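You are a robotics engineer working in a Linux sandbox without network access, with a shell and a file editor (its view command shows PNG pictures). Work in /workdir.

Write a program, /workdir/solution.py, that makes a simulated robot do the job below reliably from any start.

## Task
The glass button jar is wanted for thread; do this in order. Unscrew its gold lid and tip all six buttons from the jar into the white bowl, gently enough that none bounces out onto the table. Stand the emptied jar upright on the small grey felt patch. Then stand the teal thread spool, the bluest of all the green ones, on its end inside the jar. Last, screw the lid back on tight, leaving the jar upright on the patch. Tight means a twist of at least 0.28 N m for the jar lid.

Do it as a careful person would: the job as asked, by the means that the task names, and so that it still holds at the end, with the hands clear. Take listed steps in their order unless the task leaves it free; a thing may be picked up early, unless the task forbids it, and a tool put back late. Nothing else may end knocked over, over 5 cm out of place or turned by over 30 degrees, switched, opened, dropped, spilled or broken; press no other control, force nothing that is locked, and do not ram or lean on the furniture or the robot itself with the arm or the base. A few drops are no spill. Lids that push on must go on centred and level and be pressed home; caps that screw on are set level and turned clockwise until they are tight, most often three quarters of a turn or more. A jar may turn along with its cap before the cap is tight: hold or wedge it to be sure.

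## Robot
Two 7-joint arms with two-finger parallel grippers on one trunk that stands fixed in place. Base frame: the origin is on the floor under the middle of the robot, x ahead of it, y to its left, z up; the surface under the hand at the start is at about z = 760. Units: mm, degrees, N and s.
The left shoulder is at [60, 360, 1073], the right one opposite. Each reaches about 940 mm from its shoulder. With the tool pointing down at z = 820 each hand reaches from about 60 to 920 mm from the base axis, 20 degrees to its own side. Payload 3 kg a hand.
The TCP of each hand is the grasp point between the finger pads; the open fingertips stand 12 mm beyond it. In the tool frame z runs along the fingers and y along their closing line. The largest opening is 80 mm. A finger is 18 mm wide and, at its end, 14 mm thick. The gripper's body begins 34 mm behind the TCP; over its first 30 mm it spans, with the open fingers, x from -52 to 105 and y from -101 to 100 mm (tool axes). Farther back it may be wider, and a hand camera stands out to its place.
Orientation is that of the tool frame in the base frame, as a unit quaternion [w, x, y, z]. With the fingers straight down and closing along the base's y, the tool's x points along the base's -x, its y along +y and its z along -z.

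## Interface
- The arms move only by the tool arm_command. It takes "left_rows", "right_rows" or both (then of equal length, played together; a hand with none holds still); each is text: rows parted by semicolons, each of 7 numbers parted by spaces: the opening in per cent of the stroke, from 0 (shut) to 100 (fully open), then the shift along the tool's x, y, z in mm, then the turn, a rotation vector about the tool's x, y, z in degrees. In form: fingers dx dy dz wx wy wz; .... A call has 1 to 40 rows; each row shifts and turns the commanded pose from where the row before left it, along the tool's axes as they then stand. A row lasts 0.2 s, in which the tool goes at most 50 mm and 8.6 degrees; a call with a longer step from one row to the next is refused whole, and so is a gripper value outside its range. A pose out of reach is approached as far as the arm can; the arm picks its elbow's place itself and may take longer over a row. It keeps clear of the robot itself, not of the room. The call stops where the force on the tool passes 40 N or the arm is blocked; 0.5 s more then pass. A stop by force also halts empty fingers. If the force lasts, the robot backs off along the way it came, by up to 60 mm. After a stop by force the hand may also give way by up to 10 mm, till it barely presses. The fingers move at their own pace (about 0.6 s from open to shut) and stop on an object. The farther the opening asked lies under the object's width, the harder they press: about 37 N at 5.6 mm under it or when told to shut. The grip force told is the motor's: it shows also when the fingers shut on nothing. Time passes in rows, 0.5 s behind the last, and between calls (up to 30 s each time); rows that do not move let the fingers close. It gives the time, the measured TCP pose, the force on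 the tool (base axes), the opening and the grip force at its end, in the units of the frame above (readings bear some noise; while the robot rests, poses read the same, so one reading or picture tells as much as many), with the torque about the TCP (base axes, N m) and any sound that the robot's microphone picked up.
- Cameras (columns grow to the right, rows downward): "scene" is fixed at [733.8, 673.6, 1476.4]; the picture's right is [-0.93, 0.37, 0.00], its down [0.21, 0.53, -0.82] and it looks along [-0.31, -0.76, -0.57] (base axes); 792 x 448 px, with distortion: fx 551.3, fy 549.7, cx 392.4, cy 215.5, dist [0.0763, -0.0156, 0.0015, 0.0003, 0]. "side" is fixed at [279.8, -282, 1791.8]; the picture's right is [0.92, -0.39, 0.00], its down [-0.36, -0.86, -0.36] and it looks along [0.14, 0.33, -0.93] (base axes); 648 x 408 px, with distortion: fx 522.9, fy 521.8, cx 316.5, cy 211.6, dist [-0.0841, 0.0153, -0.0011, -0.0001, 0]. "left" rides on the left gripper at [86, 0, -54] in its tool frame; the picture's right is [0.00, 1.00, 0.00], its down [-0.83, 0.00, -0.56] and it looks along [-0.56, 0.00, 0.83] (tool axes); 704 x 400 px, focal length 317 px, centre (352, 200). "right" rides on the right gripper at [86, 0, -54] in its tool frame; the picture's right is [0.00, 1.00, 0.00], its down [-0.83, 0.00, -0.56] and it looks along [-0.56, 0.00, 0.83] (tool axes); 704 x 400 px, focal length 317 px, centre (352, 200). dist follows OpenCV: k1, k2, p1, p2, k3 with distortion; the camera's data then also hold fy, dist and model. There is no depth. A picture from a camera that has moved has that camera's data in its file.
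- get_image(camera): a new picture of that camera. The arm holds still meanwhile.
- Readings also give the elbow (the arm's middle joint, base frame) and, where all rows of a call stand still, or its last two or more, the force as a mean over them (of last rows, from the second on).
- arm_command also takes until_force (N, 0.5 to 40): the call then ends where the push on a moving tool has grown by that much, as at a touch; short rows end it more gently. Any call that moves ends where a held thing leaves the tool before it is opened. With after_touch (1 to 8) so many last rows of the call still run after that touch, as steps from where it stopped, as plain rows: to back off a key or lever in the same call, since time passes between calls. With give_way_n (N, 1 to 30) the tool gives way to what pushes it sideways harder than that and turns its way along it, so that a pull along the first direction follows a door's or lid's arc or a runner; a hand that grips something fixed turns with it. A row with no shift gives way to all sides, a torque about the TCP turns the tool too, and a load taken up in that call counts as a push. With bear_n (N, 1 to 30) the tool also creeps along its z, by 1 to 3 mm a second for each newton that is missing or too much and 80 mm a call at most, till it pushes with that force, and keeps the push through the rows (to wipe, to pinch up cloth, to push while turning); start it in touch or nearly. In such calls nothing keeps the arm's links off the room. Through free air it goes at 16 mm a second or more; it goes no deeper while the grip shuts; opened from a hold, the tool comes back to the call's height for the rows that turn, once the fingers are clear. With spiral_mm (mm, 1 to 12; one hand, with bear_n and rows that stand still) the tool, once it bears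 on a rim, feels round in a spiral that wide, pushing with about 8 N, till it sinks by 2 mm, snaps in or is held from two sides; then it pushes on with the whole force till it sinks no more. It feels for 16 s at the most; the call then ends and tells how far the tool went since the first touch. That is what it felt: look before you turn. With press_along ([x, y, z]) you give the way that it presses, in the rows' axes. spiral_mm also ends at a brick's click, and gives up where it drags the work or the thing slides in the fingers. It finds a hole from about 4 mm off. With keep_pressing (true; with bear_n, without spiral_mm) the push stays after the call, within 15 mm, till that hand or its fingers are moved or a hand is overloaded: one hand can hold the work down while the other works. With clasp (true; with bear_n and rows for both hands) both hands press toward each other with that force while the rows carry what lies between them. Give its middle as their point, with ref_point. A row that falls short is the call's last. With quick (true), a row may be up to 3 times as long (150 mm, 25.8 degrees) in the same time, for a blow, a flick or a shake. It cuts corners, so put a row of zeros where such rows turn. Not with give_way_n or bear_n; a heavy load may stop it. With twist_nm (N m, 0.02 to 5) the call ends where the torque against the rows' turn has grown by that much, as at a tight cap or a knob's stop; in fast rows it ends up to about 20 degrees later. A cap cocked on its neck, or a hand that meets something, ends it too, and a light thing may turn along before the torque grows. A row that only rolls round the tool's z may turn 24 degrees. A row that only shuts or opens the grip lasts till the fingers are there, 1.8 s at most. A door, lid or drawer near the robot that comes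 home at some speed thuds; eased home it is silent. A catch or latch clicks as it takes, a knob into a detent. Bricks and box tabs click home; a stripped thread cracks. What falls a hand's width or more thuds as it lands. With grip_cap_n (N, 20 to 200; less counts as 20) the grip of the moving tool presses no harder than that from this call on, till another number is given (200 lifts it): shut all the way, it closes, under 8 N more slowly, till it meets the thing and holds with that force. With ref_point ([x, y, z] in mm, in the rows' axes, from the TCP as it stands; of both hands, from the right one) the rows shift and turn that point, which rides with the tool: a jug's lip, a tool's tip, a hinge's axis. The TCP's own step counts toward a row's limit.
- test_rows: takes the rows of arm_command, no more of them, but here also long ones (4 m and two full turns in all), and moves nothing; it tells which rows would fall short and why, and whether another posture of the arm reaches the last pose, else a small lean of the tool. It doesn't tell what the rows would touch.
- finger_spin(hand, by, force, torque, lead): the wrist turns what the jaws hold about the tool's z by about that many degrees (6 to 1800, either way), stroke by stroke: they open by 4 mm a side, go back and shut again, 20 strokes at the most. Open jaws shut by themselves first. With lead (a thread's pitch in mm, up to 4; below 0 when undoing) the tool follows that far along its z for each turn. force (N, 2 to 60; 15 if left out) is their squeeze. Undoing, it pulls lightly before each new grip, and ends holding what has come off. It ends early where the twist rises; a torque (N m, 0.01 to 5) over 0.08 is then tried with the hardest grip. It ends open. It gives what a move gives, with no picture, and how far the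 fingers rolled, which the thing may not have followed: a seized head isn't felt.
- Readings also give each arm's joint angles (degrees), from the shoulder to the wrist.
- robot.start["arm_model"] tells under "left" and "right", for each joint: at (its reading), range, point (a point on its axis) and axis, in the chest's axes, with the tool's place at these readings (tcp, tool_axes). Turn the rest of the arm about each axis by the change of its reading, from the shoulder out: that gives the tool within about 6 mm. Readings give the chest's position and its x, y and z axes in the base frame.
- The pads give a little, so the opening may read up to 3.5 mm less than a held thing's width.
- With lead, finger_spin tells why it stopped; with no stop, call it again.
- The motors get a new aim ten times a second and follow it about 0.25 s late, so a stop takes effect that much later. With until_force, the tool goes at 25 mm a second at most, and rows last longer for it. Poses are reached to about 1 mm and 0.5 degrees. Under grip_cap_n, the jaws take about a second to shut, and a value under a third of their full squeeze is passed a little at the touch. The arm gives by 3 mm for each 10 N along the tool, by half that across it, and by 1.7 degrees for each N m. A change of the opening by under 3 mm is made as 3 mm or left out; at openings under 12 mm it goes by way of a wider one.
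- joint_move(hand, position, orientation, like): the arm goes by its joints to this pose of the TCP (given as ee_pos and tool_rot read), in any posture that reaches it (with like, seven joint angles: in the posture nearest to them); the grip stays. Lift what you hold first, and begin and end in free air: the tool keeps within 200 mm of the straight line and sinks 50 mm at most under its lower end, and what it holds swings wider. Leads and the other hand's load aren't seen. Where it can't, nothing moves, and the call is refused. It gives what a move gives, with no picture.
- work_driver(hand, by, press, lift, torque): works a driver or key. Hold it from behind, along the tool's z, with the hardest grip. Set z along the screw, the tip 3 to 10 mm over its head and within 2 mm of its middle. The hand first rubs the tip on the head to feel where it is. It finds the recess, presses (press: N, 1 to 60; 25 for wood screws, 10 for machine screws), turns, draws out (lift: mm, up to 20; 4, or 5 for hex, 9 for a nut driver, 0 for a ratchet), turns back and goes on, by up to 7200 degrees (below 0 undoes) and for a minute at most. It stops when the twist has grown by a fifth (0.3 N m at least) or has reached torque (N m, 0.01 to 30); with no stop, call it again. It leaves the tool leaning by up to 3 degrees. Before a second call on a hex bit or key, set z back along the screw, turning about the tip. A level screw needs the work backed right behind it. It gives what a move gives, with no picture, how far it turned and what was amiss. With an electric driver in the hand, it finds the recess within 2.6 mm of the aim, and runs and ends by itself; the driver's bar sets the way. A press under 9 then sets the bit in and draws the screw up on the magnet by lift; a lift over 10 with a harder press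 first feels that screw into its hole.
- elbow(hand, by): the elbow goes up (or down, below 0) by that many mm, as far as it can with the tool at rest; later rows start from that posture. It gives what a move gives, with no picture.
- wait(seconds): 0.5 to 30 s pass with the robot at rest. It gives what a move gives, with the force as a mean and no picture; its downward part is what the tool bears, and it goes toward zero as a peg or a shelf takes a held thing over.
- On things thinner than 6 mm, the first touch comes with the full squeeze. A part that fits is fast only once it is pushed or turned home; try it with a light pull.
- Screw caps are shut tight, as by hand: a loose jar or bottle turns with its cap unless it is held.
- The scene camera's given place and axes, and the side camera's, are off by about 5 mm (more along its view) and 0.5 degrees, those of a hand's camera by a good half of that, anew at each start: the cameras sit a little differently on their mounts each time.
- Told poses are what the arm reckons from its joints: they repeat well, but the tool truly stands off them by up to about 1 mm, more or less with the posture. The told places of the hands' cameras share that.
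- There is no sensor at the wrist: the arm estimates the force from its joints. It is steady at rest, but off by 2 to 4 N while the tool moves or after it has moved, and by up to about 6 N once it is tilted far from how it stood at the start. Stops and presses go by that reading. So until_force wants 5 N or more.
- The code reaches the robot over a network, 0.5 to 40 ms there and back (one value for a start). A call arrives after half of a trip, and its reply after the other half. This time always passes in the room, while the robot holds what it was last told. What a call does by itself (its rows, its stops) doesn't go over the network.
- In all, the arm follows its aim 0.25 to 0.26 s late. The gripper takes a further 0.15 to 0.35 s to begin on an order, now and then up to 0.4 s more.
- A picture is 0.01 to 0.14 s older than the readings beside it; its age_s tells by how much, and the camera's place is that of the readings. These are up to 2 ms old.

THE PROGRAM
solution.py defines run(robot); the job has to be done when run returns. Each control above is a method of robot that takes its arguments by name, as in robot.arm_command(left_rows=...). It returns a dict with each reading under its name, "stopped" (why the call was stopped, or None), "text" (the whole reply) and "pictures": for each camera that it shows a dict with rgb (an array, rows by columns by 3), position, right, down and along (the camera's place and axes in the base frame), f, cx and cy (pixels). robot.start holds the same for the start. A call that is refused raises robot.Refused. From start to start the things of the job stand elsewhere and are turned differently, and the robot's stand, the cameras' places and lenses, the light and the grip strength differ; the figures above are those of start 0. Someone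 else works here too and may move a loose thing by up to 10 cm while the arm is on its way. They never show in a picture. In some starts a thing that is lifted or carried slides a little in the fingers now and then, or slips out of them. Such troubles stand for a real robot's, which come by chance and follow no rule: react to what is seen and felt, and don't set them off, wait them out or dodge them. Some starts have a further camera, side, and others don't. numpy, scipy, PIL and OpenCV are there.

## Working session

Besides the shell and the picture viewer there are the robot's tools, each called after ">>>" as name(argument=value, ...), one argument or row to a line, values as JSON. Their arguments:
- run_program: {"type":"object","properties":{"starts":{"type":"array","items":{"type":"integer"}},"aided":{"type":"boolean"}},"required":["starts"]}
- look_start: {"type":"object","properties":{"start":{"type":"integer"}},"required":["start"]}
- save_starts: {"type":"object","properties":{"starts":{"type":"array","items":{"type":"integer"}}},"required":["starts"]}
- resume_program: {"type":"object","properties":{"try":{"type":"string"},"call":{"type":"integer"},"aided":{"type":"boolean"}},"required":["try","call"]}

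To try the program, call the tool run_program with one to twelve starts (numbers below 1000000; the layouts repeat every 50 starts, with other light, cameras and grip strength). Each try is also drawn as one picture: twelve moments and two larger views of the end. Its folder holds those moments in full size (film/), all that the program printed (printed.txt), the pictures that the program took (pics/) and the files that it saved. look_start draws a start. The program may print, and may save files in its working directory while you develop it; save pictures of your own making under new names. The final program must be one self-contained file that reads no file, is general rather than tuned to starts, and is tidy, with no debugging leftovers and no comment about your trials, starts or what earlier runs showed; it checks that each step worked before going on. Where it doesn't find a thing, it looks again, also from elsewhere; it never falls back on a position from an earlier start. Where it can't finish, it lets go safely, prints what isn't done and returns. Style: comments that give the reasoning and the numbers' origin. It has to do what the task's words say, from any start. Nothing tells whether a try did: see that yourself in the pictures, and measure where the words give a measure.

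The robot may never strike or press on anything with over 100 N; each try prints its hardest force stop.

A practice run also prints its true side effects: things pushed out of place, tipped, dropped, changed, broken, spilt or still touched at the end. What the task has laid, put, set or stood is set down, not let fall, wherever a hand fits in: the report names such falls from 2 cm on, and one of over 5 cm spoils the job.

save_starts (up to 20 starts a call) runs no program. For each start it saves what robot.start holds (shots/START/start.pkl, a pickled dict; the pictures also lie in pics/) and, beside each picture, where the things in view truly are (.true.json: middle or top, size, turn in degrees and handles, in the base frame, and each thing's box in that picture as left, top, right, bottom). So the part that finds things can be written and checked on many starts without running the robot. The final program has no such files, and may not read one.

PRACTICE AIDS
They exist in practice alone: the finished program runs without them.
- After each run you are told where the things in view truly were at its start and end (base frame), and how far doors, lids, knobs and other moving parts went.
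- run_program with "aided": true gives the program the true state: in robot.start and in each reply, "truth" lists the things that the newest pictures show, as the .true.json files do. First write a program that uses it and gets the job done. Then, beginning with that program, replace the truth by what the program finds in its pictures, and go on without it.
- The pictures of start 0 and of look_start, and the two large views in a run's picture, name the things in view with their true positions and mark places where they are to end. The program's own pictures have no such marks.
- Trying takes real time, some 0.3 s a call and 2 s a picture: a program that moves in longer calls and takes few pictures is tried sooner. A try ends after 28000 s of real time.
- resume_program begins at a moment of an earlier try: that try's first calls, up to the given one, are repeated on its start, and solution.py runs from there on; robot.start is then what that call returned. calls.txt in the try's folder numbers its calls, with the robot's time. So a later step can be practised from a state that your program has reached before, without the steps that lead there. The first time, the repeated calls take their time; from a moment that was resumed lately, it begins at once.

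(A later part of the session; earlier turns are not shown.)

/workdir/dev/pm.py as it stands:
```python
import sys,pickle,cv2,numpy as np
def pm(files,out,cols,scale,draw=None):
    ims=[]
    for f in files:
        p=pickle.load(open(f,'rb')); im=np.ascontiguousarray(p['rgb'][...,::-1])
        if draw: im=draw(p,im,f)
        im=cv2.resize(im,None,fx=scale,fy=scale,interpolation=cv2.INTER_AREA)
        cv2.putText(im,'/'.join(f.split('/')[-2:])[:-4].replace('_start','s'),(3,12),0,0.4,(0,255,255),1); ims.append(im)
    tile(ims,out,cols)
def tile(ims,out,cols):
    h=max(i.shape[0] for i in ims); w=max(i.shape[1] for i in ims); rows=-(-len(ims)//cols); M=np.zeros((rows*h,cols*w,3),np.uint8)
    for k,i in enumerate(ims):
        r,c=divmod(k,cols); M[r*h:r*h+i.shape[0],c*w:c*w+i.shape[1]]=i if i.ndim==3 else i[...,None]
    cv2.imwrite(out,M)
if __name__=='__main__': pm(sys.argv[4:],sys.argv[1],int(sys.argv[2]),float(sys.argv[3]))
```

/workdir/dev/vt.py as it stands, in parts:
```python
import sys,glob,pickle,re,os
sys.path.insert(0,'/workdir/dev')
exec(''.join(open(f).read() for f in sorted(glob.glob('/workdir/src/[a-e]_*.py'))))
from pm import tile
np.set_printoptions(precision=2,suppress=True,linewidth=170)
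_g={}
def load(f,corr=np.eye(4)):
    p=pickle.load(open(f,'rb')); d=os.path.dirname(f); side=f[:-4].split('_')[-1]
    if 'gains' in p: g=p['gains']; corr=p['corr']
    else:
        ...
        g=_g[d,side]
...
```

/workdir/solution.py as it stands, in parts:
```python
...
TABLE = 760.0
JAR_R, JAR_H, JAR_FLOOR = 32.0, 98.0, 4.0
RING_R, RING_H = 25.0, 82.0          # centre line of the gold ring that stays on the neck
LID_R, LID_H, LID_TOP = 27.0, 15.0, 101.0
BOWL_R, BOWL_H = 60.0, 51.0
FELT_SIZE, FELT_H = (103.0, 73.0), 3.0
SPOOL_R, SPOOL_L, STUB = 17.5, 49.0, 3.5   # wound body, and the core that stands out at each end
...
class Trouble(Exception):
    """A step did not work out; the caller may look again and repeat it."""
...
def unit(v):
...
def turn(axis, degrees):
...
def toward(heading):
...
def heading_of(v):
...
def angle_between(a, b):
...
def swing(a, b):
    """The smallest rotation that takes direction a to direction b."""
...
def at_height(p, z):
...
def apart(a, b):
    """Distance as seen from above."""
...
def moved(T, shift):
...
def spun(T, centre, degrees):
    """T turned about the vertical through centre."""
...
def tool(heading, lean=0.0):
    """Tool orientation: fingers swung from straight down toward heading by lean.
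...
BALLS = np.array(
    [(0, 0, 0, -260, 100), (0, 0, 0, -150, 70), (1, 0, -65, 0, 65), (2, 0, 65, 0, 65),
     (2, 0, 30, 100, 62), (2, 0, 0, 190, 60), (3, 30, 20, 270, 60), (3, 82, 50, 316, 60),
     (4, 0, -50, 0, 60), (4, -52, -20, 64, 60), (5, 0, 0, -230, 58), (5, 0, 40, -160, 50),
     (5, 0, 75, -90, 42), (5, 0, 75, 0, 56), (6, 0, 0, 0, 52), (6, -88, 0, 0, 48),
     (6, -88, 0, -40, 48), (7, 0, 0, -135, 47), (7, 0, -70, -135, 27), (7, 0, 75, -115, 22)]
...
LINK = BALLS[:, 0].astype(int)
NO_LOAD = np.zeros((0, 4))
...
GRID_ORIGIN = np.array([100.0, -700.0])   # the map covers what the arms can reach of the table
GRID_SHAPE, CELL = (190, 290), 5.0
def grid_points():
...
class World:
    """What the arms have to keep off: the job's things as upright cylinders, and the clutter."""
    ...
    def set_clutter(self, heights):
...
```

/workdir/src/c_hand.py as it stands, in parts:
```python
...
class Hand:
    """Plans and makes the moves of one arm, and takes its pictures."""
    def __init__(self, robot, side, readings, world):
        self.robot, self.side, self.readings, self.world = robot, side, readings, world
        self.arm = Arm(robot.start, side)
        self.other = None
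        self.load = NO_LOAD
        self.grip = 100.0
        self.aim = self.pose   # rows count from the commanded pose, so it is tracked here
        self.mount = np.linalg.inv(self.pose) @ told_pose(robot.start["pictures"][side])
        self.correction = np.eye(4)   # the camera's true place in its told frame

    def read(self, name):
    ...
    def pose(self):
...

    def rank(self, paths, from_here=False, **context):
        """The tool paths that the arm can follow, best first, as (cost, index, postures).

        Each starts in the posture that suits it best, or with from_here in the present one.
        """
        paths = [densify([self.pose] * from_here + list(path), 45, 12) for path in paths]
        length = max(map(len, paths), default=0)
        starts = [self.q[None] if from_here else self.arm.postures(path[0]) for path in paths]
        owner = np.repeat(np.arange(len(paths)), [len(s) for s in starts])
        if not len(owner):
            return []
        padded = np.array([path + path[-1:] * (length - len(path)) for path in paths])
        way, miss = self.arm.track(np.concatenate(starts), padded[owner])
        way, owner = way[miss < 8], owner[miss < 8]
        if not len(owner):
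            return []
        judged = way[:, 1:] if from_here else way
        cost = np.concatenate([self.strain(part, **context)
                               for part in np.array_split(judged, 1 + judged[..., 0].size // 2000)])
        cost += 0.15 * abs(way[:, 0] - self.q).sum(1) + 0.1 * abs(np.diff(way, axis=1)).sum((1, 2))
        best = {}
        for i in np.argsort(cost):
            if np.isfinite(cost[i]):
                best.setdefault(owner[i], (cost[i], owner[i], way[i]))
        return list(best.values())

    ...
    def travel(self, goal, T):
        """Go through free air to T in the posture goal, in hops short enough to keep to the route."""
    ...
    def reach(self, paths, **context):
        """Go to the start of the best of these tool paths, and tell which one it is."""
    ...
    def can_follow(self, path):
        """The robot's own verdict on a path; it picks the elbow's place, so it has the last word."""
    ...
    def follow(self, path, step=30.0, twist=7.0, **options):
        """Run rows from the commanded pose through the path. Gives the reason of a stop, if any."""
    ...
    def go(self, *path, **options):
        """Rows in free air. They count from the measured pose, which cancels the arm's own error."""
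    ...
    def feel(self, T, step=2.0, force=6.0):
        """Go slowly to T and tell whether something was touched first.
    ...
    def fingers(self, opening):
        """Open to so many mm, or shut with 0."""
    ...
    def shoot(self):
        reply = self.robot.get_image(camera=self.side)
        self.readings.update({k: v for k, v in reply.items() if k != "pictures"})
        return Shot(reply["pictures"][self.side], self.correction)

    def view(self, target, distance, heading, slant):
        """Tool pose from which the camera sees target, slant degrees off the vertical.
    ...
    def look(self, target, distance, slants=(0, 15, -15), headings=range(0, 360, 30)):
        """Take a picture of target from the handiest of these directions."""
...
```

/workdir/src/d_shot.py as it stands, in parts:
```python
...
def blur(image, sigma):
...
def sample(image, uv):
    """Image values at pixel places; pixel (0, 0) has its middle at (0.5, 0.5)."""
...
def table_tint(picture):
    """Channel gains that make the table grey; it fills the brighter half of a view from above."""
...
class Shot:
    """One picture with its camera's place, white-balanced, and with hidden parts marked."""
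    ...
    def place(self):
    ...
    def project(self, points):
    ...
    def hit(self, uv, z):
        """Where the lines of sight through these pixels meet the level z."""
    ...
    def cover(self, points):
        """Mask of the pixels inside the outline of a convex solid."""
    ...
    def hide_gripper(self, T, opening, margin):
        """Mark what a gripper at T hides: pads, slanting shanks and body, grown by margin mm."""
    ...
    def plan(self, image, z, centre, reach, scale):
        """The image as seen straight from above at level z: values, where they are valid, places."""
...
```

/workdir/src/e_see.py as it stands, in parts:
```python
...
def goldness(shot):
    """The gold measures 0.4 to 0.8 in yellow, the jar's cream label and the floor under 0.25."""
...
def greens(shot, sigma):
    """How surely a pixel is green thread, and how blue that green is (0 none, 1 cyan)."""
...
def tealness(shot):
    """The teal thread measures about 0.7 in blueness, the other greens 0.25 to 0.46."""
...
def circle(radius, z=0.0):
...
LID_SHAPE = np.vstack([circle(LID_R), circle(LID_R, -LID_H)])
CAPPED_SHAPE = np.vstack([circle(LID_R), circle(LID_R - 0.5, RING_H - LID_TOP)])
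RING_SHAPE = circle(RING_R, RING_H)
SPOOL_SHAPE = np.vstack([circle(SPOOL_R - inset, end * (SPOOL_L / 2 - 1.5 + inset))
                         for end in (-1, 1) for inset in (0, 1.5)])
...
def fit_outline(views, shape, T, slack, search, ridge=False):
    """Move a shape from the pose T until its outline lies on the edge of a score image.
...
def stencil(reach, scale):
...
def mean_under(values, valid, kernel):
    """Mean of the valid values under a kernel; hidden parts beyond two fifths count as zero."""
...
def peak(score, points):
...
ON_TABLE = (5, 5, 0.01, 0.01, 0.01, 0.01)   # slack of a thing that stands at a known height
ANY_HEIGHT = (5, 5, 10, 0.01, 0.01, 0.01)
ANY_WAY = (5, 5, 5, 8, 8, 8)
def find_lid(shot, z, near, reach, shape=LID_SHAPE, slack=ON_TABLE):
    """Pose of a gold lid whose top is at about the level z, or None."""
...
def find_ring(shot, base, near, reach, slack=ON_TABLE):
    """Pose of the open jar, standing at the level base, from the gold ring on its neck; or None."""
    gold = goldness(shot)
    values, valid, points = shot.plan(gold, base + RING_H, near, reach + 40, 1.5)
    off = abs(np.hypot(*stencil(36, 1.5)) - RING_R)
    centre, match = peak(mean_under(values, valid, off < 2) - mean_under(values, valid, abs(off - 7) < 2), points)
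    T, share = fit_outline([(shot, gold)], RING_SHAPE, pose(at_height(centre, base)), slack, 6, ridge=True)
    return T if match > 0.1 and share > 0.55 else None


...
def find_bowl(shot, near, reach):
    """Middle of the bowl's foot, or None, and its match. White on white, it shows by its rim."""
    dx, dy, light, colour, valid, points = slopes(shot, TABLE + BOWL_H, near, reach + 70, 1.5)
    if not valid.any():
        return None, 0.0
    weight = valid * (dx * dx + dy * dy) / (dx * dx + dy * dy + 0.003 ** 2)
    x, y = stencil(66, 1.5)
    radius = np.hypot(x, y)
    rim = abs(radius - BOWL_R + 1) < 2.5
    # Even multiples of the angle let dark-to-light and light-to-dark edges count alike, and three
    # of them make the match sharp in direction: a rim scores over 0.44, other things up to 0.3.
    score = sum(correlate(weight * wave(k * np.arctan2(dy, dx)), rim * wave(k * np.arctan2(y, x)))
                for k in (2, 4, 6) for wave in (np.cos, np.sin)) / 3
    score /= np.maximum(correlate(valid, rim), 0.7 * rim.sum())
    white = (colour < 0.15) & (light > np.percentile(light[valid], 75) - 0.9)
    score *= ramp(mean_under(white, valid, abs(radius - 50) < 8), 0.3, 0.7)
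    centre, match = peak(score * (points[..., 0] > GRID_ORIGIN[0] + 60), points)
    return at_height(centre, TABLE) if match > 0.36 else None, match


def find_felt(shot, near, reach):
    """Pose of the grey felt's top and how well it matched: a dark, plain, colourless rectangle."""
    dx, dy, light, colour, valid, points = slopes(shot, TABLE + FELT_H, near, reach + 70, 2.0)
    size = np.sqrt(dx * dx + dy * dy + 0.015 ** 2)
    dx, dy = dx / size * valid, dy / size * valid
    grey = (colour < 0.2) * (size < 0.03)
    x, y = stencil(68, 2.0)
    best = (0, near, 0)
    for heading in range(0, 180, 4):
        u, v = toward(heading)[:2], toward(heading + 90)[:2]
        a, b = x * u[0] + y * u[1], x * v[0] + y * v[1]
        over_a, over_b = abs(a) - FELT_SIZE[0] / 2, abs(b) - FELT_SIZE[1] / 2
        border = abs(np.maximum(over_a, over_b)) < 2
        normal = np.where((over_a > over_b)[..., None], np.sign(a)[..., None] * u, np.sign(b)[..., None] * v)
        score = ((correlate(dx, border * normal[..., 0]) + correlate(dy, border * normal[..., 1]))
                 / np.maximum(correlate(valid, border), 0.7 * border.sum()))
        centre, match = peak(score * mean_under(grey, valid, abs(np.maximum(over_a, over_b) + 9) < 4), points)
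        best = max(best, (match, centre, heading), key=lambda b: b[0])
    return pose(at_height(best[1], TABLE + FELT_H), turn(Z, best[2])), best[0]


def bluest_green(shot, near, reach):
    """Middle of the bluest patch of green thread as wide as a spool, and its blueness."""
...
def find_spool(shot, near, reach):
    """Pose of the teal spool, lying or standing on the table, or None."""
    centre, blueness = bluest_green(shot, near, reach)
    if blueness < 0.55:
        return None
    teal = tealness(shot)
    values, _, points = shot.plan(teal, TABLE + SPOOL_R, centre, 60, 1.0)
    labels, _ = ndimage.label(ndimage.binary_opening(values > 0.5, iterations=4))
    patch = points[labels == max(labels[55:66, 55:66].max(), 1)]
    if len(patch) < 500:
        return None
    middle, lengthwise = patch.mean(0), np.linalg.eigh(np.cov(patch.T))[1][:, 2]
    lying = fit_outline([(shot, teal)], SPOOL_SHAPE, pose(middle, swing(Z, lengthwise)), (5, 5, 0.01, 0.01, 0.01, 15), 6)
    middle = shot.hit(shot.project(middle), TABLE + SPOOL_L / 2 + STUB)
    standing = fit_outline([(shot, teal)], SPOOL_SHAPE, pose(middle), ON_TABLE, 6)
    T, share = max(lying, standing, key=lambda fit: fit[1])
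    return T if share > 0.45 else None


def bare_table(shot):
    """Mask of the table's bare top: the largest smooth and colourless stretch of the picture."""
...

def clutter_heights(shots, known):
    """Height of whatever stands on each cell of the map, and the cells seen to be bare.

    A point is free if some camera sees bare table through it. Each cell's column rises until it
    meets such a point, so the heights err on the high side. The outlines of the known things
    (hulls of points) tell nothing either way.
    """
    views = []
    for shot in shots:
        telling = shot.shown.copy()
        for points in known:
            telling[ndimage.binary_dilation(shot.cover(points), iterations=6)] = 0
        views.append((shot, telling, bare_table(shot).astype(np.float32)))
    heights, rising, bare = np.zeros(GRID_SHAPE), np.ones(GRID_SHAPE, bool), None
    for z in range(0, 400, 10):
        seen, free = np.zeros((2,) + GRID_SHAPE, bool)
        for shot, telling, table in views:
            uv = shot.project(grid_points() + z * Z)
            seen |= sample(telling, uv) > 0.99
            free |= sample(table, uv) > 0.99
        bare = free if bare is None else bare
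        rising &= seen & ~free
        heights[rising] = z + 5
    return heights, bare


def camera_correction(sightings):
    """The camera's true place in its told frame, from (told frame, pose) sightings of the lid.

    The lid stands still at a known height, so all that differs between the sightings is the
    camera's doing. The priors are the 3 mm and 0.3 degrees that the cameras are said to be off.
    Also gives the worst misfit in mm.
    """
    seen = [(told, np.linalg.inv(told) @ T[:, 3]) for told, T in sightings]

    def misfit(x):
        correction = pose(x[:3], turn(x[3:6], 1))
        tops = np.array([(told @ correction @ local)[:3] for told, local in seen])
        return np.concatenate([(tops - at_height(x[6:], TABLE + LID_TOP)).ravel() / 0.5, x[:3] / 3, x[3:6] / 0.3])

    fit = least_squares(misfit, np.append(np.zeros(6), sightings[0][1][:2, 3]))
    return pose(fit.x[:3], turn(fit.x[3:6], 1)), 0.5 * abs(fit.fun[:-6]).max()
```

View /tmp/m.png

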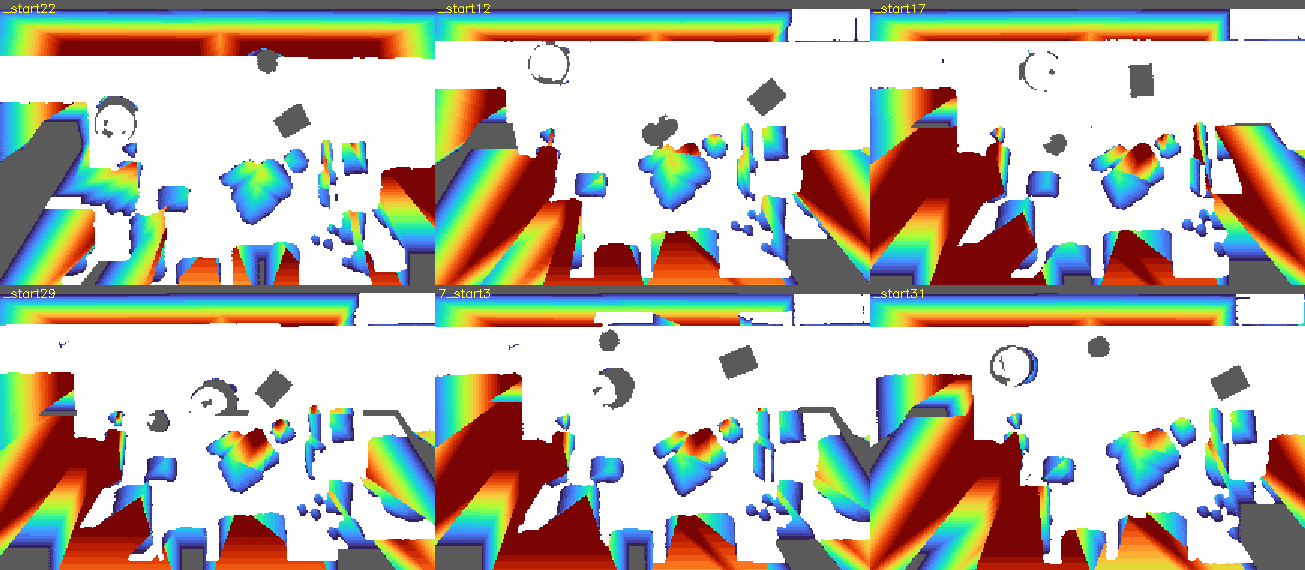

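```bash
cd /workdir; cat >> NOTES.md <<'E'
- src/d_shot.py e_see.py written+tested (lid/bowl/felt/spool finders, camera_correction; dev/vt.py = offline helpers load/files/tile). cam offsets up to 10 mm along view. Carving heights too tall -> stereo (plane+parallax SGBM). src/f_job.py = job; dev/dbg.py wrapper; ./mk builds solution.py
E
python - <<'E'
s=open('src/e_see.py').read()
a=s.index('def clutter_heights'); b=s.index('def camera_correction')
s=s[:a]+'''def stereo_points(first, second):
    """Points that stand above the table, from two shots of which second is taken further right."""
    uv = np.dstack(np.indices(first.shown.shape)[::-1]) + 0.5
    ground = first.hit(uv, TABLE)
    # Laid over each other at the table's level, the shots differ only by the parallax of height.
    there = second.project(ground)
    pair = [np.log(rgb + 8) for rgb in (first.rgb, sample(second.rgb, there))]
    pair = [(128 + 70 * (blur(p, 0.8) - np.median(p))).clip(0, 255).astype(np.uint8) for p in pair]
    matcher = cv2.StereoSGBM_create(minDisparity=-4, numDisparities=96, blockSize=7, P1=1200, P2=6000,
                                    uniquenessRatio=15, speckleWindowSize=200, speckleRange=1)
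    parallax = matcher.compute(*(np.pad(p, ((0, 0), (96, 4), (0, 0)), "edge") for p in pair))[:, 96:-4] / 16
    good = ((parallax > 0) & (first.shown > 0) & ~bare_table(first)
            & (sample(second.shown, there - np.dstack([parallax, 0 * parallax])) > 0.99))
    sight = ground[good] - first.place
    base = np.linalg.norm(second.place - first.place)
    return first.place + sight / (1 + parallax[good] * (sight @ first.frame[:3, 2]) / (first.focal[0] * base))[:, None]


def clutter_map(pairs):
    """Height of whatever stands on each cell of the map, and the cells seen to be bare."""
    points = np.vstack([stereo_points(*pair) for pair in pairs])
    bare = np.zeros(GRID_SHAPE, bool)
    for shot in (shot for pair in pairs for shot in pair):
        table = bare_table(shot).astype(np.float32)
        bare |= sample(table, shot.project(grid_points())) > 0.99
        # A point through which some camera sees bare table is a false match.
        uv = shot.project(points).astype(int).clip(0, np.array(table.shape[::-1]) - 1)
        points = points[table[uv[:, 1], uv[:, 0]] == 0]
    cells = np.rint((points[:, :2] - GRID_ORIGIN) / CELL).astype(int)
    inside = ((cells >= 0) & (cells < GRID_SHAPE)).all(1)
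    heights = np.zeros(GRID_SHAPE)
    np.maximum.at(heights, tuple(cells[inside].T), points[inside, 2] - TABLE)
    return np.where(bare, 0, np.maximum(ndimage.median_filter(heights, 3), 15)), bare


def obstacles_round(shot, spool):
    """Places at half a spool's height, near the teal one, where there is something else."""
    green = greens(shot, 1.0)[0] > 0.5
    itself = ndimage.binary_dilation(shot.cover(SPOOL_SHAPE @ spool[:3, :3].T + spool[:3, 3]), iterations=3)
    # Contact shadows and cores border on the thread; they are not things of their own.
    other = ~bare_table(shot) & ~ndimage.binary_dilation(green, iterations=22)
    taken = ndimage.binary_opening((green & ~itself) | other, iterations=2)
    values, valid, points = shot.plan(taken.astype(np.float32), spool[2, 3], spool[:3, 3], 90, 1.5)
    return points[(values > 0.5) & valid]


'''+s[b:]
s=s.replace('''    off = abs(np.hypot(*stencil(36, 1.5)) - RING_R)
    centre, match = peak(mean_under(values, valid, off < 2) - mean_under(values, valid, abs(off - 7) < 2), points)
''','''    off = np.hypot(*stencil(36, 1.5)) - RING_R
    wire, within, without = (mean_under(values, valid, abs(off - d) < 2) for d in (0, -7, 7))
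    centre, match = peak(wire - np.maximum(within, without), points)
''')
s=s.replace('''    return pose(at_height(best[1], TABLE + FELT_H), turn(Z, best[2])), best[0]''','''    match, centre, heading = best
    return pose(centre, turn(Z, heading)) if match > 0.55 else None, match''')
s=s.replace('"""Pose of the grey felt\'s top and how well it matched: a dark, plain, colourless rectangle."""','"""Pose of the felt\'s top, or None, and its match: a dark, plain and colourless rectangle."""')
s=s.replace("return at_height(centre, TABLE) if match > 0.36 else None, match","return pose(at_height(centre, TABLE)) if match > 0.36 else None, match").replace("Middle of the bowl's foot, or None","Pose of the bowl's foot, or None")
open('src/e_see.py','w').write(s)
s=open('src/c_hand.py').read()
s=s.replace('''        return Shot(reply["pictures"][self.side], self.correction)
''','''        picture = reply["pictures"][self.side]
        if self.gains is None:   # the first picture is one of the open table
            self.gains = table_tint(picture)
        shot = Shot(picture, np.eye(4) if self.correction is None else self.correction, self.gains)
        for hand in (self, self.other):
            shot.hide_gripper(hand.pose, hand.read("opening"), 4 if self.correction is None else 2)
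        return shot
''').replace('''        self.correction = np.eye(4)   # the camera's true place in its told frame
''','''        self.correction = None   # the camera's true place in its told frame, once measured
        self.gains = None
''')
open('src/c_hand.py','w').write(s)
E
cat > src/f_job.py <<'E'
# ---------------------------------------------------------------- how things are held

def ball_ring(radius, z, size, count=6):
    return np.column_stack([circle(radius, z)[::60 // count], np.full(count, size)])


# Balls that cover what is carried, in its own frame.
JAR_BALLS = np.vstack([ball_ring(20, 15, 14), ball_ring(20, 38, 14), ball_ring(20, 60, 14), ball_ring(13, 86, 14)])
LID_BALLS = ball_ring(19, -7.5, 8)
SPOOL_BALLS = np.array([(0, 0, z, SPOOL_R) for z in (-12, 0, 12)], float)
PAD = np.array([0.0, 0.0, 2.0])   # middle of the pads, which run from -8 to 12 along the tool's z
PAD_CORNERS = np.array([(x, 0, z) for x in (-9, 9) for z in (-8, 12)], float)
STROKE = 40      # the lid hand swings this far to either side of the holder's line
PITCH = 4.0      # mm that the lid rises in a full turn
TIGHT = 0.28     # N m, from the task


def carried(T, balls):
    return np.column_stack([balls[:, :3] @ T[:3, :3].T + T[:3, 3], balls[:, 3]])


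def pads_at(point, R):
    return pose(point - R @ PAD, R)


def side_hold(jar, heading, back=0.0):
    """The holder's pose: camera on top, fingers on the straight part of the jar.

    Pitched down by 8 degrees at this height, the box under the gripper clears the table by 8 mm;
    6 mm short of the axis, the gripper's body clears the glass.
    """
    return pose(jar + 53 * Z - (6 + back) * toward(heading), tool(heading + 180, -82))


def side_approach(jar, heading):
    return [moved(side_hold(jar, heading, 75), 60 * Z), side_hold(jar, heading, 75), side_hold(jar, heading)]


def top_hold(top, heading, lean=25):
    """A hold on the lid or the neck. Leaning by 25 degrees, the hand clears the holder's camera."""
    return pads_at(top - Z, tool(heading, lean))


def stroke(top, heading, start, end, rise=0.0):
    """The lid hand's poses from one angle to another, counted from the holder's line."""
    parts = np.linspace(0, 1, int(abs(end - start) / 5) + 2)
    return [top_hold(top + s * rise * Z, heading + 180 + start + s * (end - start)) for s in parts]


def lid_work(top, heading, start):
    """The lid hand's way down beside the holder's camera and through one stroke."""
    poses = stroke(top, heading, start, -start)
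    return [moved(poses[0], 80 * Z + 25 * toward(heading)), moved(poses[0], 35 * Z), *poses[::3], poses[-1]]


def pouring(bowl, heading, roll, held, tilts):
    """Tool poses that tip the jar toward heading, with its lip as low over the bowl as fits.

    held is the jar's pose in the tool frame, and roll says where on the jar's girth the hand is.
    """
    balls = np.vstack([JAR_BALLS, carried(np.linalg.inv(held), BALLS[LINK == 7, 1:])])
    jars, lifts = [], []
    for tilt in tilts:
        tip = turn(Z, heading) @ turn(Y, tilt)
        # The jar starts beside the bowl. Buttons leave the lip moving forward, so it ends 10 mm short.
        lip = bowl - np.interp(tilt, (0, 100), (100, 10)) * toward(heading)
        jars.append(pose(lip - tip @ (21, 0, JAR_H), tip @ turn(Z, roll)))
        x, y, z, size = carried(jars[-1], balls).T
        over = (np.hypot(x - bowl[0], y - bowl[1]) - BOWL_R + 3).clip(-50)
        rim = BOWL_H + np.sqrt(((size + 10) ** 2 - over ** 2).clip(0))
        floor = np.where(abs(over) < size + 10, np.maximum(rim, size), size + np.where(over < 0, 25, 12))
        lifts.append(max((TABLE + floor - z).max(), 42))
    # Smoothed upward, so that the jar does not bob.
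    lifts = ndimage.uniform_filter1d(ndimage.maximum_filter1d(lifts, 3), 3)
    return [moved(jar, lift * Z) @ np.linalg.inv(held) for jar, lift in zip(jars, lifts)]


def upright(held, R, origin):
    """Tool pose near the orientation R that has the held thing upright, its origin at origin."""
    R = swing(R @ held[:3, 2], Z) @ R
    return pose(origin - R @ held[:3, 3], R)


# ---------------------------------------------------------------- the job

class Job:
    def __init__(self, robot):
        self.world = World()
        readings = dict(robot.start)
        self.left, self.right = (Hand(robot, side, readings, self.world) for side in ("left", "right"))
        self.left.other, self.right.other = self.right, self.left
        self.jar = self.bowl = self.felt = self.lid = self.spool = None
        self.capped = True
        self.heading = None   # of the holder, while it holds the jar where that stands

    # ---- looking

    def rest(self, hand):
        """Out of the way: high up and outside the arm's own shoulder."""
        side = np.sign(hand.arm.shoulder[1])
        T = pose((300, 500 * side, 1150), tool(20 * side, -25))
        if np.linalg.norm(hand.pose[:3, 3] - T[:3, 3]) > 20:
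            hand.reach([[T]])

    def survey(self):
        """Look the table over with both cameras: where the job's things are, and what else is there."""
        pairs = []
        for x, lean in ((380, -19), (470, 0)):
            for hand, y in ((self.left, 260), (self.right, -260)):
                hand.fingers(80)
                hand.go(pose((x, y, 1160), tool(0, lean)), step=45)
                first = hand.shoot()
                hand.shift(45 * Y)
                pairs.append((first, hand.shoot()))
        views = [(shot, shot.hit(shot.centre, TABLE)) for shot, _ in pairs]
        lids = [find_lid(shot, TABLE + LID_TOP, middle, 480, CAPPED_SHAPE) for shot, middle in views]
        lid = next((T[:3, 3] for T in lids if T is not None), None)
        bowl, felt = (max((find(shot, middle, 480) for shot, middle in views[:2]), key=lambda f: f[1])[0]
                      for find in (find_bowl, find_felt))
        spool, blueness = max((bluest_green(shot, middle, 600) for shot, middle in views), key=lambda f: f[1])

        # The near looks need the clutter, and the clutter map needs the job's things taken out.
        heights, bare = clutter_map(pairs)
        seen = [p for p in (lid, spool) + tuple(T[:3, 3] for T in (bowl, felt) if T is not None) if p is not None]
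        self.world.set_clutter(heights * (grid_points()[..., 0] > min(p[0] for p in seen)))
        self.rest(self.right)
        self.jar = None if lid is None else at_height(lid, TABLE)
        self.see_jar()
        self.calibrate(self.left)
        self.bowl = None if bowl is None else bowl[:3, 3]
        self.felt = felt
        self.spool = pose(spool) if blueness > 0.58 else None
        self.see_felt()
        self.see_bowl()
        self.see_jar()

        points = grid_points()
        places = [(self.jar, JAR_R), (self.bowl, BOWL_R), (self.felt[:3, 3], 64)]
        # Only what lies beyond the nearest of the job's things is sure to be table and not floor.
        table = points[..., 0] > min(p[0] - 0.8 * radius for p, radius in places)
        own = np.any([apart(points, p) < radius + 22 for p, radius in places + [(p, 40) for p in seen if p is not spool]], 0)
        self.world.set_clutter(heights * (table & ~own))
        self.world.bare = ndimage.distance_transform_edt(np.pad(table & (bare | own), 1), CELL)[1:-1, 1:-1]
        self.rest(self.left)
        self.calibrate(self.right)
        self.rest(self.right)

    def calibrate(self, hand):
        """Measure where the hand's camera truly sits, by looking at the lid from three sides."""
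        for _ in range(3):
            top, sightings, headings = self.jar + LID_TOP * Z, [], list(range(0, 360, 20))
            for _ in range(3):
                try:
                    shot = hand.look(top, 145, (0, 20, -20), headings)
                except Trouble:
                    break
                shot.frame = shot.told
                T = find_lid(shot, top[2], top, 40, CAPPED_SHAPE, ANY_HEIGHT)
                if T is not None:
                    sightings.append((shot.told, T))
                used = heading_of(shot.told[:3, 0]) - 90
                headings = [h for h in headings if abs((h - used + 180) % 360 - 180) > 70]
            if len(sightings) > 1:
                correction, misfit = camera_correction(sightings)
                if misfit < 2:
                    hand.correction = correction
                    return
            self.see_jar(hand)   # the sightings disagree: the jar may have been moved meanwhile
        raise Trouble(f"the {hand.side} camera could not be checked")

    def locate(self, name, find, guess, z, distance, hand=None):
        """Pose of a thing, from a near look at where it was; failing that, from wider looks."""
        hand = hand or self.left
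        wide = ([] if guess is None else [guess]) + [(x, y) for x in (350, 580, 780) for y in (50, 330, -230)]
        for _ in range(len(wide) + 5):
            near = guess is not None
            if not near and not wide:
                break
            target = at_height(guess if near else wide.pop(0), z)
            try:
                shot = hand.look(target, distance if near else 340, (0, 15, -15, 30, -30))
            except Trouble:
                guess = None
                continue
            T = find(shot, target, 110 if near else 300)
            if near and T is not None and apart(T[:3, 3], target) < 25:
                self.shot = shot
                return T
            guess = None if T is None else T[:3, 3]
        raise Trouble(f"the {name} was not found")

    def on_felt(self, p, inset=0.0):
        """Whether p lies over the felt, at least inset mm from its edges."""
        if self.felt is None:
            return False
        local = self.felt[:3, :3].T @ (p - self.felt[:3, 3])
        return (abs(local[:2]) < np.array(FELT_SIZE) / 2 - inset).all()

    def set_jar(self, p):
        self.jar = at_height(p, TABLE + FELT_H * self.on_felt(p))
        self.world.things["jar"] = (self.jar, JAR_R, LID_TOP + 3)

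    def jar_in(self, shot, near, reach):
        """The standing jar in a picture, by its lid or else by the ring on its neck."""
        base = TABLE + FELT_H * self.on_felt(near)
        T = find_lid(shot, base + LID_TOP, near, reach, CAPPED_SHAPE, (5, 5, 3, 0.01, 0.01, 0.01))
        if T is not None and abs(T[2, 3] - base - LID_TOP) < 15:
            self.capped = True
            return moved(T, -LID_TOP * Z)
        T = find_ring(shot, base, near, reach, (5, 5, 1, 0.01, 0.01, 0.01))
        self.capped &= T is None
        return T

    def see_jar(self, hand=None):
        self.set_jar(self.locate("jar", self.jar_in, self.jar, TABLE + LID_TOP, 170, hand)[:3, 3])

    def see_bowl(self):
        self.bowl = self.locate("bowl", lambda *view: find_bowl(*view)[0], self.bowl, TABLE + BOWL_H, 300)[:3, 3]
        self.world.things["bowl"] = (self.bowl, BOWL_R, BOWL_H)

    def see_felt(self):
        guess = None if self.felt is None else self.felt[:3, 3]
        self.felt = self.locate("felt", lambda *view: find_felt(*view)[0], guess, TABLE, 290)

    def see_lid(self):
        def lying(shot, near, reach):
            T = find_lid(shot, TABLE + LID_H, near, reach, slack=(5, 5, 2, 0.01, 0.01, 0.01))
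            return T if T is not None and abs(T[2, 3] - TABLE - LID_H) < 8 else None

        self.set_lid(self.locate("lid", lying, self.lid, TABLE + LID_H, 190)[:3, 3])

    def set_lid(self, p):
        self.lid = at_height(p, TABLE + LID_H + FELT_H * self.on_felt(p))
        self.world.things["lid"] = (self.lid - LID_H * Z, LID_R, LID_H)

    def see_spool(self):
        guess = None if self.spool is None else self.spool[:3, 3]
        self.set_spool(self.locate("teal spool", find_spool, guess, TABLE + SPOOL_R, 200))

    def set_spool(self, T):
        self.spool = T
        self.world.things["spool"] = (at_height(T[:3, 3], TABLE), 30, 2 * (T[2, 3] - TABLE))

    def free_spots(self, near, radius, count=8):
        """Places on the bare table with so much room round them, the nearest first."""
        points = grid_points()
        room = self.world.bare.copy()
        for foot, size, _ in [*self.world.things.values(), (self.felt[:3, 3], 75, 0)]:
            room = np.minimum(room, apart(points, foot) - size)
        points = points[room > radius]
        spots = []
        while len(points) and len(spots) < count:
            spots.append(points[apart(points, near).argmin()])
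            points = points[apart(points, spots[-1]) > 60]
        return spots

    # ---- carrying

    def take(self, hand, name, T, balls, width):
        """Shut the fingers on a thing at the pose T, and from now on plan with it in the hand."""
        hand.fingers(0)
        if not hand.holds(width):
            raise Trouble(f"the {name} is not in the fingers")
        hand.held = np.linalg.inv(hand.pose) @ T
        hand.held[1, 3] = 0   # the fingers have centred it between them
        hand.load, hand.width, hand.cargo = carried(hand.held, balls), width, name
        self.world.things.pop(name, None)

    def descend(self, hand, T, spare=1.0):
        """Feel down onto a hold. Something in the way ends that well short of it."""
        if hand.feel(T, step=4) and np.linalg.norm(hand.pose[:3, 3] - T[:3, 3]) > spare:
            raise Trouble(f"the {hand.side} hand met something")
        if np.linalg.norm(hand.pose[:3, 3] - T[:3, 3]) < 4 and spare <= 1:
            hand.go(T)

    def set_down(self, hand, T):
        """Lower what the hand holds until it rests, at about the tool pose T, and let go."""
        hand.go(moved(T, 15 * Z), step=15)
        if not hand.feel(moved(T, -15 * Z), step=1.5, force=5):
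            raise Trouble(f"the {hand.cargo} found nothing to stand on")
        where = hand.pose @ hand.held
        {"jar": self.set_jar, "lid": self.set_lid}.get(hand.cargo, lambda p: self.set_spool(where))(where[:3, 3])
        hand.fingers(min(80, hand.width + 25))

    def level_paths(self, hand, goals):
        """Ways to each goal that keep the load upright: up, over and round, down. Low ones first."""
        here, paths = hand.pose, []
        for goal in goals:
            spin = (heading_of(goal[:3, 1]) - heading_of(here[:3, 1]) + 180) % 360 - 180
            for lift in (0, 45, 95):
                z = max(here[2, 3], goal[2, 3]) + lift
                start, end = (pose(at_height(T[:3, 3], z), T[:3, :3]) for T in (here, goal))
                for angle in [spin] + [spin - 360 * np.sign(spin)] * (abs(spin) > 120):
                    middle = pose((start[:3, 3] + end[:3, 3]) / 2, turn(Z, angle / 2) @ here[:3, :3])
                    paths.append((goal, lift, [start, middle, end, goal]))
        return paths

    def carry_jar(self, hand, places):
        """Carry the jar upright and low to the handiest of these places, and stand it there."""
        R = hand.pose[:3, :3]
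        stands = [upright(hand.held, turn(Z, a) @ R, p) for p in places for a in range(-180, 180, 15)]
        paths = self.level_paths(hand, [moved(T, 22 * Z) for T in stands])
        ranked = hand.rank([path + [moved(goal, -15 * Z)] for goal, _, path in paths], from_here=True)
        for _, i, _ in sorted(ranked, key=lambda r: r[0] + paths[r[1]][1] / 60)[:12]:
            goal, _, path = paths[i]
            if hand.can_follow(path + [moved(goal, -22 * Z)]):
                hand.go(*path, step=18, twist=5)
                if hand is self.right:
                    self.see_jar_in_hand()
                T = upright(hand.held, goal[:3, :3], at_height((goal @ hand.held)[:3, 3], goal[2, 3] - 22 + (goal[:3, :3] @ hand.held[:3, 3])[2]))
                self.set_down(hand, T)
                return True
        return False

    # ---- the jar

    def holds(self, jar, with_lid):
        """Ways to hold the jar from the side, best first; with_lid, the left must reach its top too."""
        right, left = self.right, self.left
        headings, ways = range(-180, 180, 10), []
        parked = left.rank([[pose((300, 500, 1150), tool(20, -25))]], skip=("jar",))
        for cost, i, way in right.rank([side_approach(jar, h) for h in headings], skip=("jar",),
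                                       other_q=parked[0][2][0] if parked else None)[:14]:
            if with_lid:
                work = left.rank([lid_work(jar + LID_TOP * Z, headings[i], -STROKE)], skip=("jar",),
                                 other_q=way[-1], paired=True)
                cost += work[0][0] if work else np.inf
            if np.isfinite(cost):
                ways.append((cost, headings[i], way[0]))
        return sorted(ways, key=lambda w: w[0])

    def hold_jar(self, with_lid):
        """Take the standing jar from the side with the right hand."""
        right = self.right
        self.rest(right)
        self.see_jar()
        ways = self.holds(self.jar, with_lid)
        if not ways:
            self.shift_jar(self.workplaces(self.jar))
            self.see_jar()
            ways = self.holds(self.jar, with_lid)
        self.rest(self.left)
        right.fingers(80)
        for _, heading, posture in ways[:4]:
            path = side_approach(self.jar, heading)
            try:
                right.travel(posture, path[0])
            except Trouble:
                continue
            if right.can_follow(path[1:]):
                break
        else:
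            raise Trouble("the jar cannot be held")
        # The open fingers have 8 mm to spare on each side, so look once more at each stage.
        for back in (75, 40, 0):
            T = self.jar_in(right.shoot(), self.jar, 60)
            if T is None or apart(T[:3, 3], self.jar) > 30:
                raise Trouble("the jar is no longer where it was")
            self.set_jar(T[:3, 3])
            if back:
                right.go(side_hold(self.jar, heading, back), step=15)
        self.heading = heading
        self.descend(right, side_hold(self.jar, heading))
        self.take(right, "jar", pose(self.jar), JAR_BALLS, 2 * JAR_R)
        self.set_jar((right.pose @ right.held)[:3, 3])

    def release_jar(self):
        """Open the holder and draw it back the way it came."""
        right = self.right
        right.fingers(80)
        back = unit(at_height(-right.pose[:3, 2], 0))
        right.go(moved(right.pose, 75 * back + 3 * Z), moved(right.pose, 75 * back + 60 * Z), step=15)
        self.heading = None

    def see_jar_in_hand(self):
        """A carried jar may have slid or swung in the fingers; the ring on its neck shows that."""
        right = self.right
        shot = right.shoot()
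        T, share = fit_outline([(shot, goldness(shot))], RING_SHAPE - RING_H * Z,
                               right.pose @ right.held @ pose(RING_H * Z), ANY_WAY, 10, ridge=True)
        if not right.holds(2 * JAR_R):
            raise Trouble("the jar slipped")
        if share > 0.5:
            right.held = np.linalg.inv(right.pose) @ T @ pose(-RING_H * Z)
            right.load = carried(right.held, JAR_BALLS)

    def workplaces(self, near):
        """Free places, near the given one, where both hands can work on the jar."""
        jar = self.world.things.pop("jar", None)
        toward_holder = unit(at_height(self.right.arm.shoulder - near, 0))
        middle = near + max(0, apart(near, self.right.arm.shoulder) - 760) * toward_holder
        spots = [p for p in self.free_spots(middle, JAR_R + 40, 10) if self.holds(p, True)][:4]
        if jar:
            self.world.things["jar"] = jar
        return spots

    def shift_jar(self, places):
        """Move the jar with the left hand, by its lid or neck, where the right cannot do it."""
        left = self.left
        top = self.jar + (LID_TOP if self.capped else JAR_H + 0.5) * Z
        holds = [top_hold(top, h, lean) for h in range(-180, 180, 30) for lean in (25, 10)]
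        left.fingers(80)
        T = holds[left.reach([[moved(T, 80 * Z), T] for T in holds], skip=("jar",))]
        was, seen = self.jar, self.jar_in(left.shoot(), self.jar, 60)
        if seen is None or apart(seen[:3, 3], was) > 15:
            raise Trouble("the jar is no longer where it was")
        self.set_jar(seen[:3, 3])
        T = moved(T, self.jar - was)
        left.go(moved(T, 30 * Z))
        self.descend(left, T)
        self.take(left, "jar", pose(self.jar), JAR_BALLS, 2 * LID_R if self.capped else 48)
        left.shift(22 * Z, step=8)
        if not self.carry_jar(left, places):
            raise Trouble("the jar cannot be carried there")
        left.shift(70 * Z)

    # ---- step 1: the lid comes off

    def lid_hand_down(self, start):
        """Bring the left hand over the held jar, at the angle where its strokes begin."""
        self.left.reach([lid_work(self.jar + LID_TOP * Z, self.heading, start)], skip=("jar",), paired=True)

    def open_jar(self):
        left = self.left
        self.rest(self.right)
        self.see_jar()
        if not self.capped:   # the lid came off in an earlier attempt
            return self.see_lid()
        self.hold_jar(with_lid=True)
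        left.fingers(80)
        self.lid_hand_down(-STROKE)
        seen = self.jar_in(left.shoot(), self.jar, 20)
        if seen is None:
            raise Trouble("the lid was lost from sight")
        top = at_height(seen[:3, 3], self.jar[2] + LID_TOP)
        left.go(moved(stroke(top, self.heading, -STROKE, STROKE)[0], 30 * Z))
        self.descend(left, stroke(top, self.heading, -STROKE, STROKE)[0], 3)
        rise = PITCH * 2 * STROKE / 360
        for count in range(1, 13):
            self.take(left, "lid", pose(top), LID_BALLS, 2 * LID_R)
            poses = stroke(top, self.heading, -STROKE, STROKE, rise)
            if left.follow(poses[1:], twist=5):
                raise Trouble("the lid would not turn")
            # The thread is three quarters of a turn long: from four strokes on, try a light pull.
            top = top + rise * (count < 5) * Z
            if count >= 4:
                if not left.feel(moved(poses[-1], 14 * Z), step=1.5, force=7):
                    break
                left.follow(poses[-1:], step=2)
            left.fingers(70)
            left.go(*stroke(top, self.heading, STROKE, -STROKE), twist=8)
        else:
            raise Trouble("the lid does not come off")
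        left.go(moved(left.pose, 20 * Z), moved(left.pose, 30 * Z + 45 * toward(self.heading)), step=15)
        self.capped = False
        self.put_aside(left, self.jar + 110 * toward(self.heading))

    def put_aside(self, hand, near):
        """Lay the lid or the spool on a free spot of the table, where it can be picked up again."""
        R, held = hand.pose[:3, :3], hand.held
        if hand.cargo == "lid":
            level, height = swing(R @ held[:3, 2], Z) @ R, LID_H
        else:   # the spool lies stable on its side, so it is put down that way
            R = tool(0, -30)
            level, height = swing(R @ held[:3, 2], unit(at_height(R @ held[:3, 2], 0))) @ R, SPOOL_R + 0.5
        goals = [spun(pose(p + height * Z - level @ held[:3, 3], level), p, a)
                 for p in self.free_spots(near, 72) for a in range(0, 360, 30)]
        paths = [[moved(T, 45 * Z), moved(T, 6 * Z)] for T in goals]
        self.set_down(hand, goals[hand.reach(paths, bias=[apart(T[:3, 3], near) / 100 for T in goals])])
        hand.shift(80 * Z)

    # ---- step 2: the buttons go into the bowl

    def pour(self):
        right, left = self.right, self.left
        if right.cargo != "jar":
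            self.see_bowl()
            self.hold_jar(with_lid=False)
        self.see_bowl()
        # The left camera keeps the bowl in view from its own side, clear of the pouring hand.
        away = heading_of(self.bowl - left.arm.shoulder)
        left.look(self.bowl + BOWL_H * Z, 360, (30, 40), (away - 30, away, away + 30))
        self.world.things.pop("jar")
        self.heading = None
        right.shift(22 * Z, step=8)
        self.see_jar_in_hand()

        # Buttons start to slide out at about 130 degrees.
        tilts = np.arange(0, 151, 10)
        held = right.held @ pose(np.zeros(3), turn(Z, heading_of(right.held[:3, :3].T @ Z)))
        ways = [(h, roll) for h in range(-180, 180, 20) for roll in (-75, -50, -25, 0, 25, 50, 75)]
        tips = [pouring(self.bowl, *way, held, tilts) for way in ways]
        paths = [(way, lift, path + tip[1:]) for way, tip in zip(ways, tips)
                 for _, lift, path in self.level_paths(right, tip[:1])]
        ranked = right.rank([path for _, _, path in paths], from_here=True, near=("bowl", len(tilts)))
        for _, i, _ in sorted(ranked, key=lambda r: r[0] + paths[r[1]][1] / 60)[:15]:
            way, _, path = paths[i]
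            if right.can_follow(path):
                break
        else:
            raise Trouble("no way to pour from this hold")
        right.go(*path[:4], step=18, twist=5)

        self.follow_bowl(sure=True)
        self.see_jar_in_hand()
        held = right.held @ pose(np.zeros(3), turn(Z, heading_of(right.held[:3, :3].T @ Z)))
        right.go(*pouring(self.bowl, *way, held, tilts)[:10], step=15, twist=5)
        self.follow_bowl(sure=False)
        tip = pouring(self.bowl, *way, held, tilts)
        right.go(*tip[9:12], step=10, twist=4)
        right.go(*tip[12:], step=5, twist=1.5)
        right.go(tip[-2], tip[-1], tip[-2], tip[-1], twist=5)   # a little rocking frees a jam in the neck
        right.go(*tip[::-1], step=20, twist=7)
        self.see_jar_in_hand()

    def follow_bowl(self, sure):
        """Check with the left camera that the bowl is still there; a small shift is followed."""
        T, _ = find_bowl(self.left.shoot(), self.bowl, 110)
        if T is None and sure:
            was = self.bowl
            self.see_bowl()
            T, self.bowl = pose(self.bowl), was
        if T is not None:
            shift, self.bowl = apart(T[:3, 3], self.bowl), T[:3, 3]
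            self.world.things["bowl"] = (self.bowl, BOWL_R, BOWL_H)
            if shift > 25:
                raise Trouble("the bowl was moved")

    # ---- step 3: the jar stands on the felt

    def felt_places(self):
        """The felt's middle, or a place along it if only that lets both hands work there later."""
        middle, along = self.felt[:3, 3], self.felt[:3, 0]
        along = along * np.sign(along @ (self.right.arm.shoulder - middle))
        # The jar's base has 19 mm to spare along the felt.
        return next(([p] for p in (middle, middle + 15 * along) if self.holds(p, True)), [middle])

    def jar_to_felt(self):
        right = self.right
        for _ in range(3):
            self.see_felt()
            if right.cargo != "jar":
                self.see_jar()
                if self.on_felt(self.jar, 26):
                    return
                self.shift_jar(self.felt_places())
                continue
            self.rest(self.left)
            if not (self.carry_jar(right, self.felt_places())
                    or self.carry_jar(right, self.workplaces(self.felt[:3, 3]))
                    or self.carry_jar(right, self.free_spots(right.pose[:3, 3], JAR_R + 20))):
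                raise Trouble("nowhere to stand the jar")
            self.release_jar()
            self.rest(right)
        raise Trouble("the jar is not on the felt")

    # ---- step 4: the spool stands in the jar

    def spool_grips(self):
        """Holds on the spool as it lies or stands: (tool pose, spool pose, fit for the jar).

        A hold fit for the jar is on the end that will be the top. The spool's z points to that end.
        """
        centre, axis = self.spool[:3, 3], self.spool[:3, 2]
        if abs(axis[2]) > 0.5:
            return [(pads_at(centre + (SPOOL_L / 2 - 3) * Z, tool(h, 40)), pose(centre), True)
                    for h in range(0, 360, 30)]
        taken, grips = obstacles_round(self.shot, self.spool) - centre, []
        for top in (axis, -axis):
            lengthwise, across = taken @ top, taken @ np.cross(Z, top)
            for at, lean in [(SPOOL_L / 2 - 1, 30)] + [(0, lean) for lean in (0, 15, 25, 30, 36)]:
                # A slanting finger covers this much; it is 14 mm thick and stands off by 3.5.
                if ((lengthwise > at - 15) & (lengthwise < at + 11 + lean / 3) & (abs(across) < 37.5)).sum() < 6:
                    # The steeper the lean, the higher the hold, or the box on the hand meets other spools.
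                    pads = centre + at * top + (4 + max(0, lean - 30) / 2) * Z
                    grips.append((pads_at(pads, tool(heading_of(top), -lean)), pose(centre, swing(Z, top)), at > 0))
        return grips

    def roll_spool(self):
        """Roll the spool away from its neighbours under the shut fingertips, to make room."""
        left, centre, axis = self.left, self.spool[:3, 3], self.spool[:3, 2]
        taken, across = obstacles_round(self.shot, self.spool) - centre, np.cross(Z, axis)
        beside = taken[abs(taken @ axis) < SPOOL_L / 2] @ across
        gaps = [np.sort(np.append(side * beside[side * beside > 0], [90] * 4))[3] for side in (1, -1)]
        out = across if gaps[0] > gaps[1] else -across
        # The spool goes half as far as the fingertips, and 24 mm is all that their width allows.
        distance = min(24, 42 - min(gaps), abs(gaps[0] - gaps[1]) / 2)
        if distance < 3:
            raise Trouble("there is no room round the spool")
        paths = []
        for R in [tool(heading_of(top), lean) for top in (axis, -axis) for lean in (10, -10, -20, -30, -36, -42)]:
            tip = min(PAD_CORNERS @ R.T, key=lambda corner: corner[2])
            T = pose(centre + SPOOL_R * Z - distance / 2 * out - tip, R)
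            paths.append([moved(T, -60 * R[:, 2]), moved(T, 5 * Z), T, moved(T, 2 * distance * out)])
        left.fingers(0)
        path = paths[left.reach(paths, skip=("spool",))]
        shift = self.spool_shift()
        left.go(moved(path[1], shift), step=15)
        if not left.feel(moved(path[2], shift - 6 * Z), step=1, force=5):
            raise Trouble("the fingertips missed the spool")
        # 1.8 mm into the arm's give are about 6 N: enough for the pads to drive it.
        press = moved(left.pose, -1.8 * Z)
        left.follow([press, moved(press, 2 * distance * out), moved(press, 2 * distance * out + 5 * Z)], step=4)
        left.shift(20 * Z - 45 * left.pose[:3, 2])
        self.set_spool(moved(self.spool, distance * out))

    def spool_shift(self):
        """A last look from the hand's present pose: how far the spool is from where it was taken to be."""
        shot = self.left.shoot()
        T, share = fit_outline([(shot, tealness(shot))], SPOOL_SHAPE, self.spool, ON_TABLE, 8)
        if share < 0.4 or apart(T[:3, 3], self.spool[:3, 3]) > 8:
            raise Trouble("the spool is no longer where it was")
        shift = T[:3, 3] - self.spool[:3, 3]
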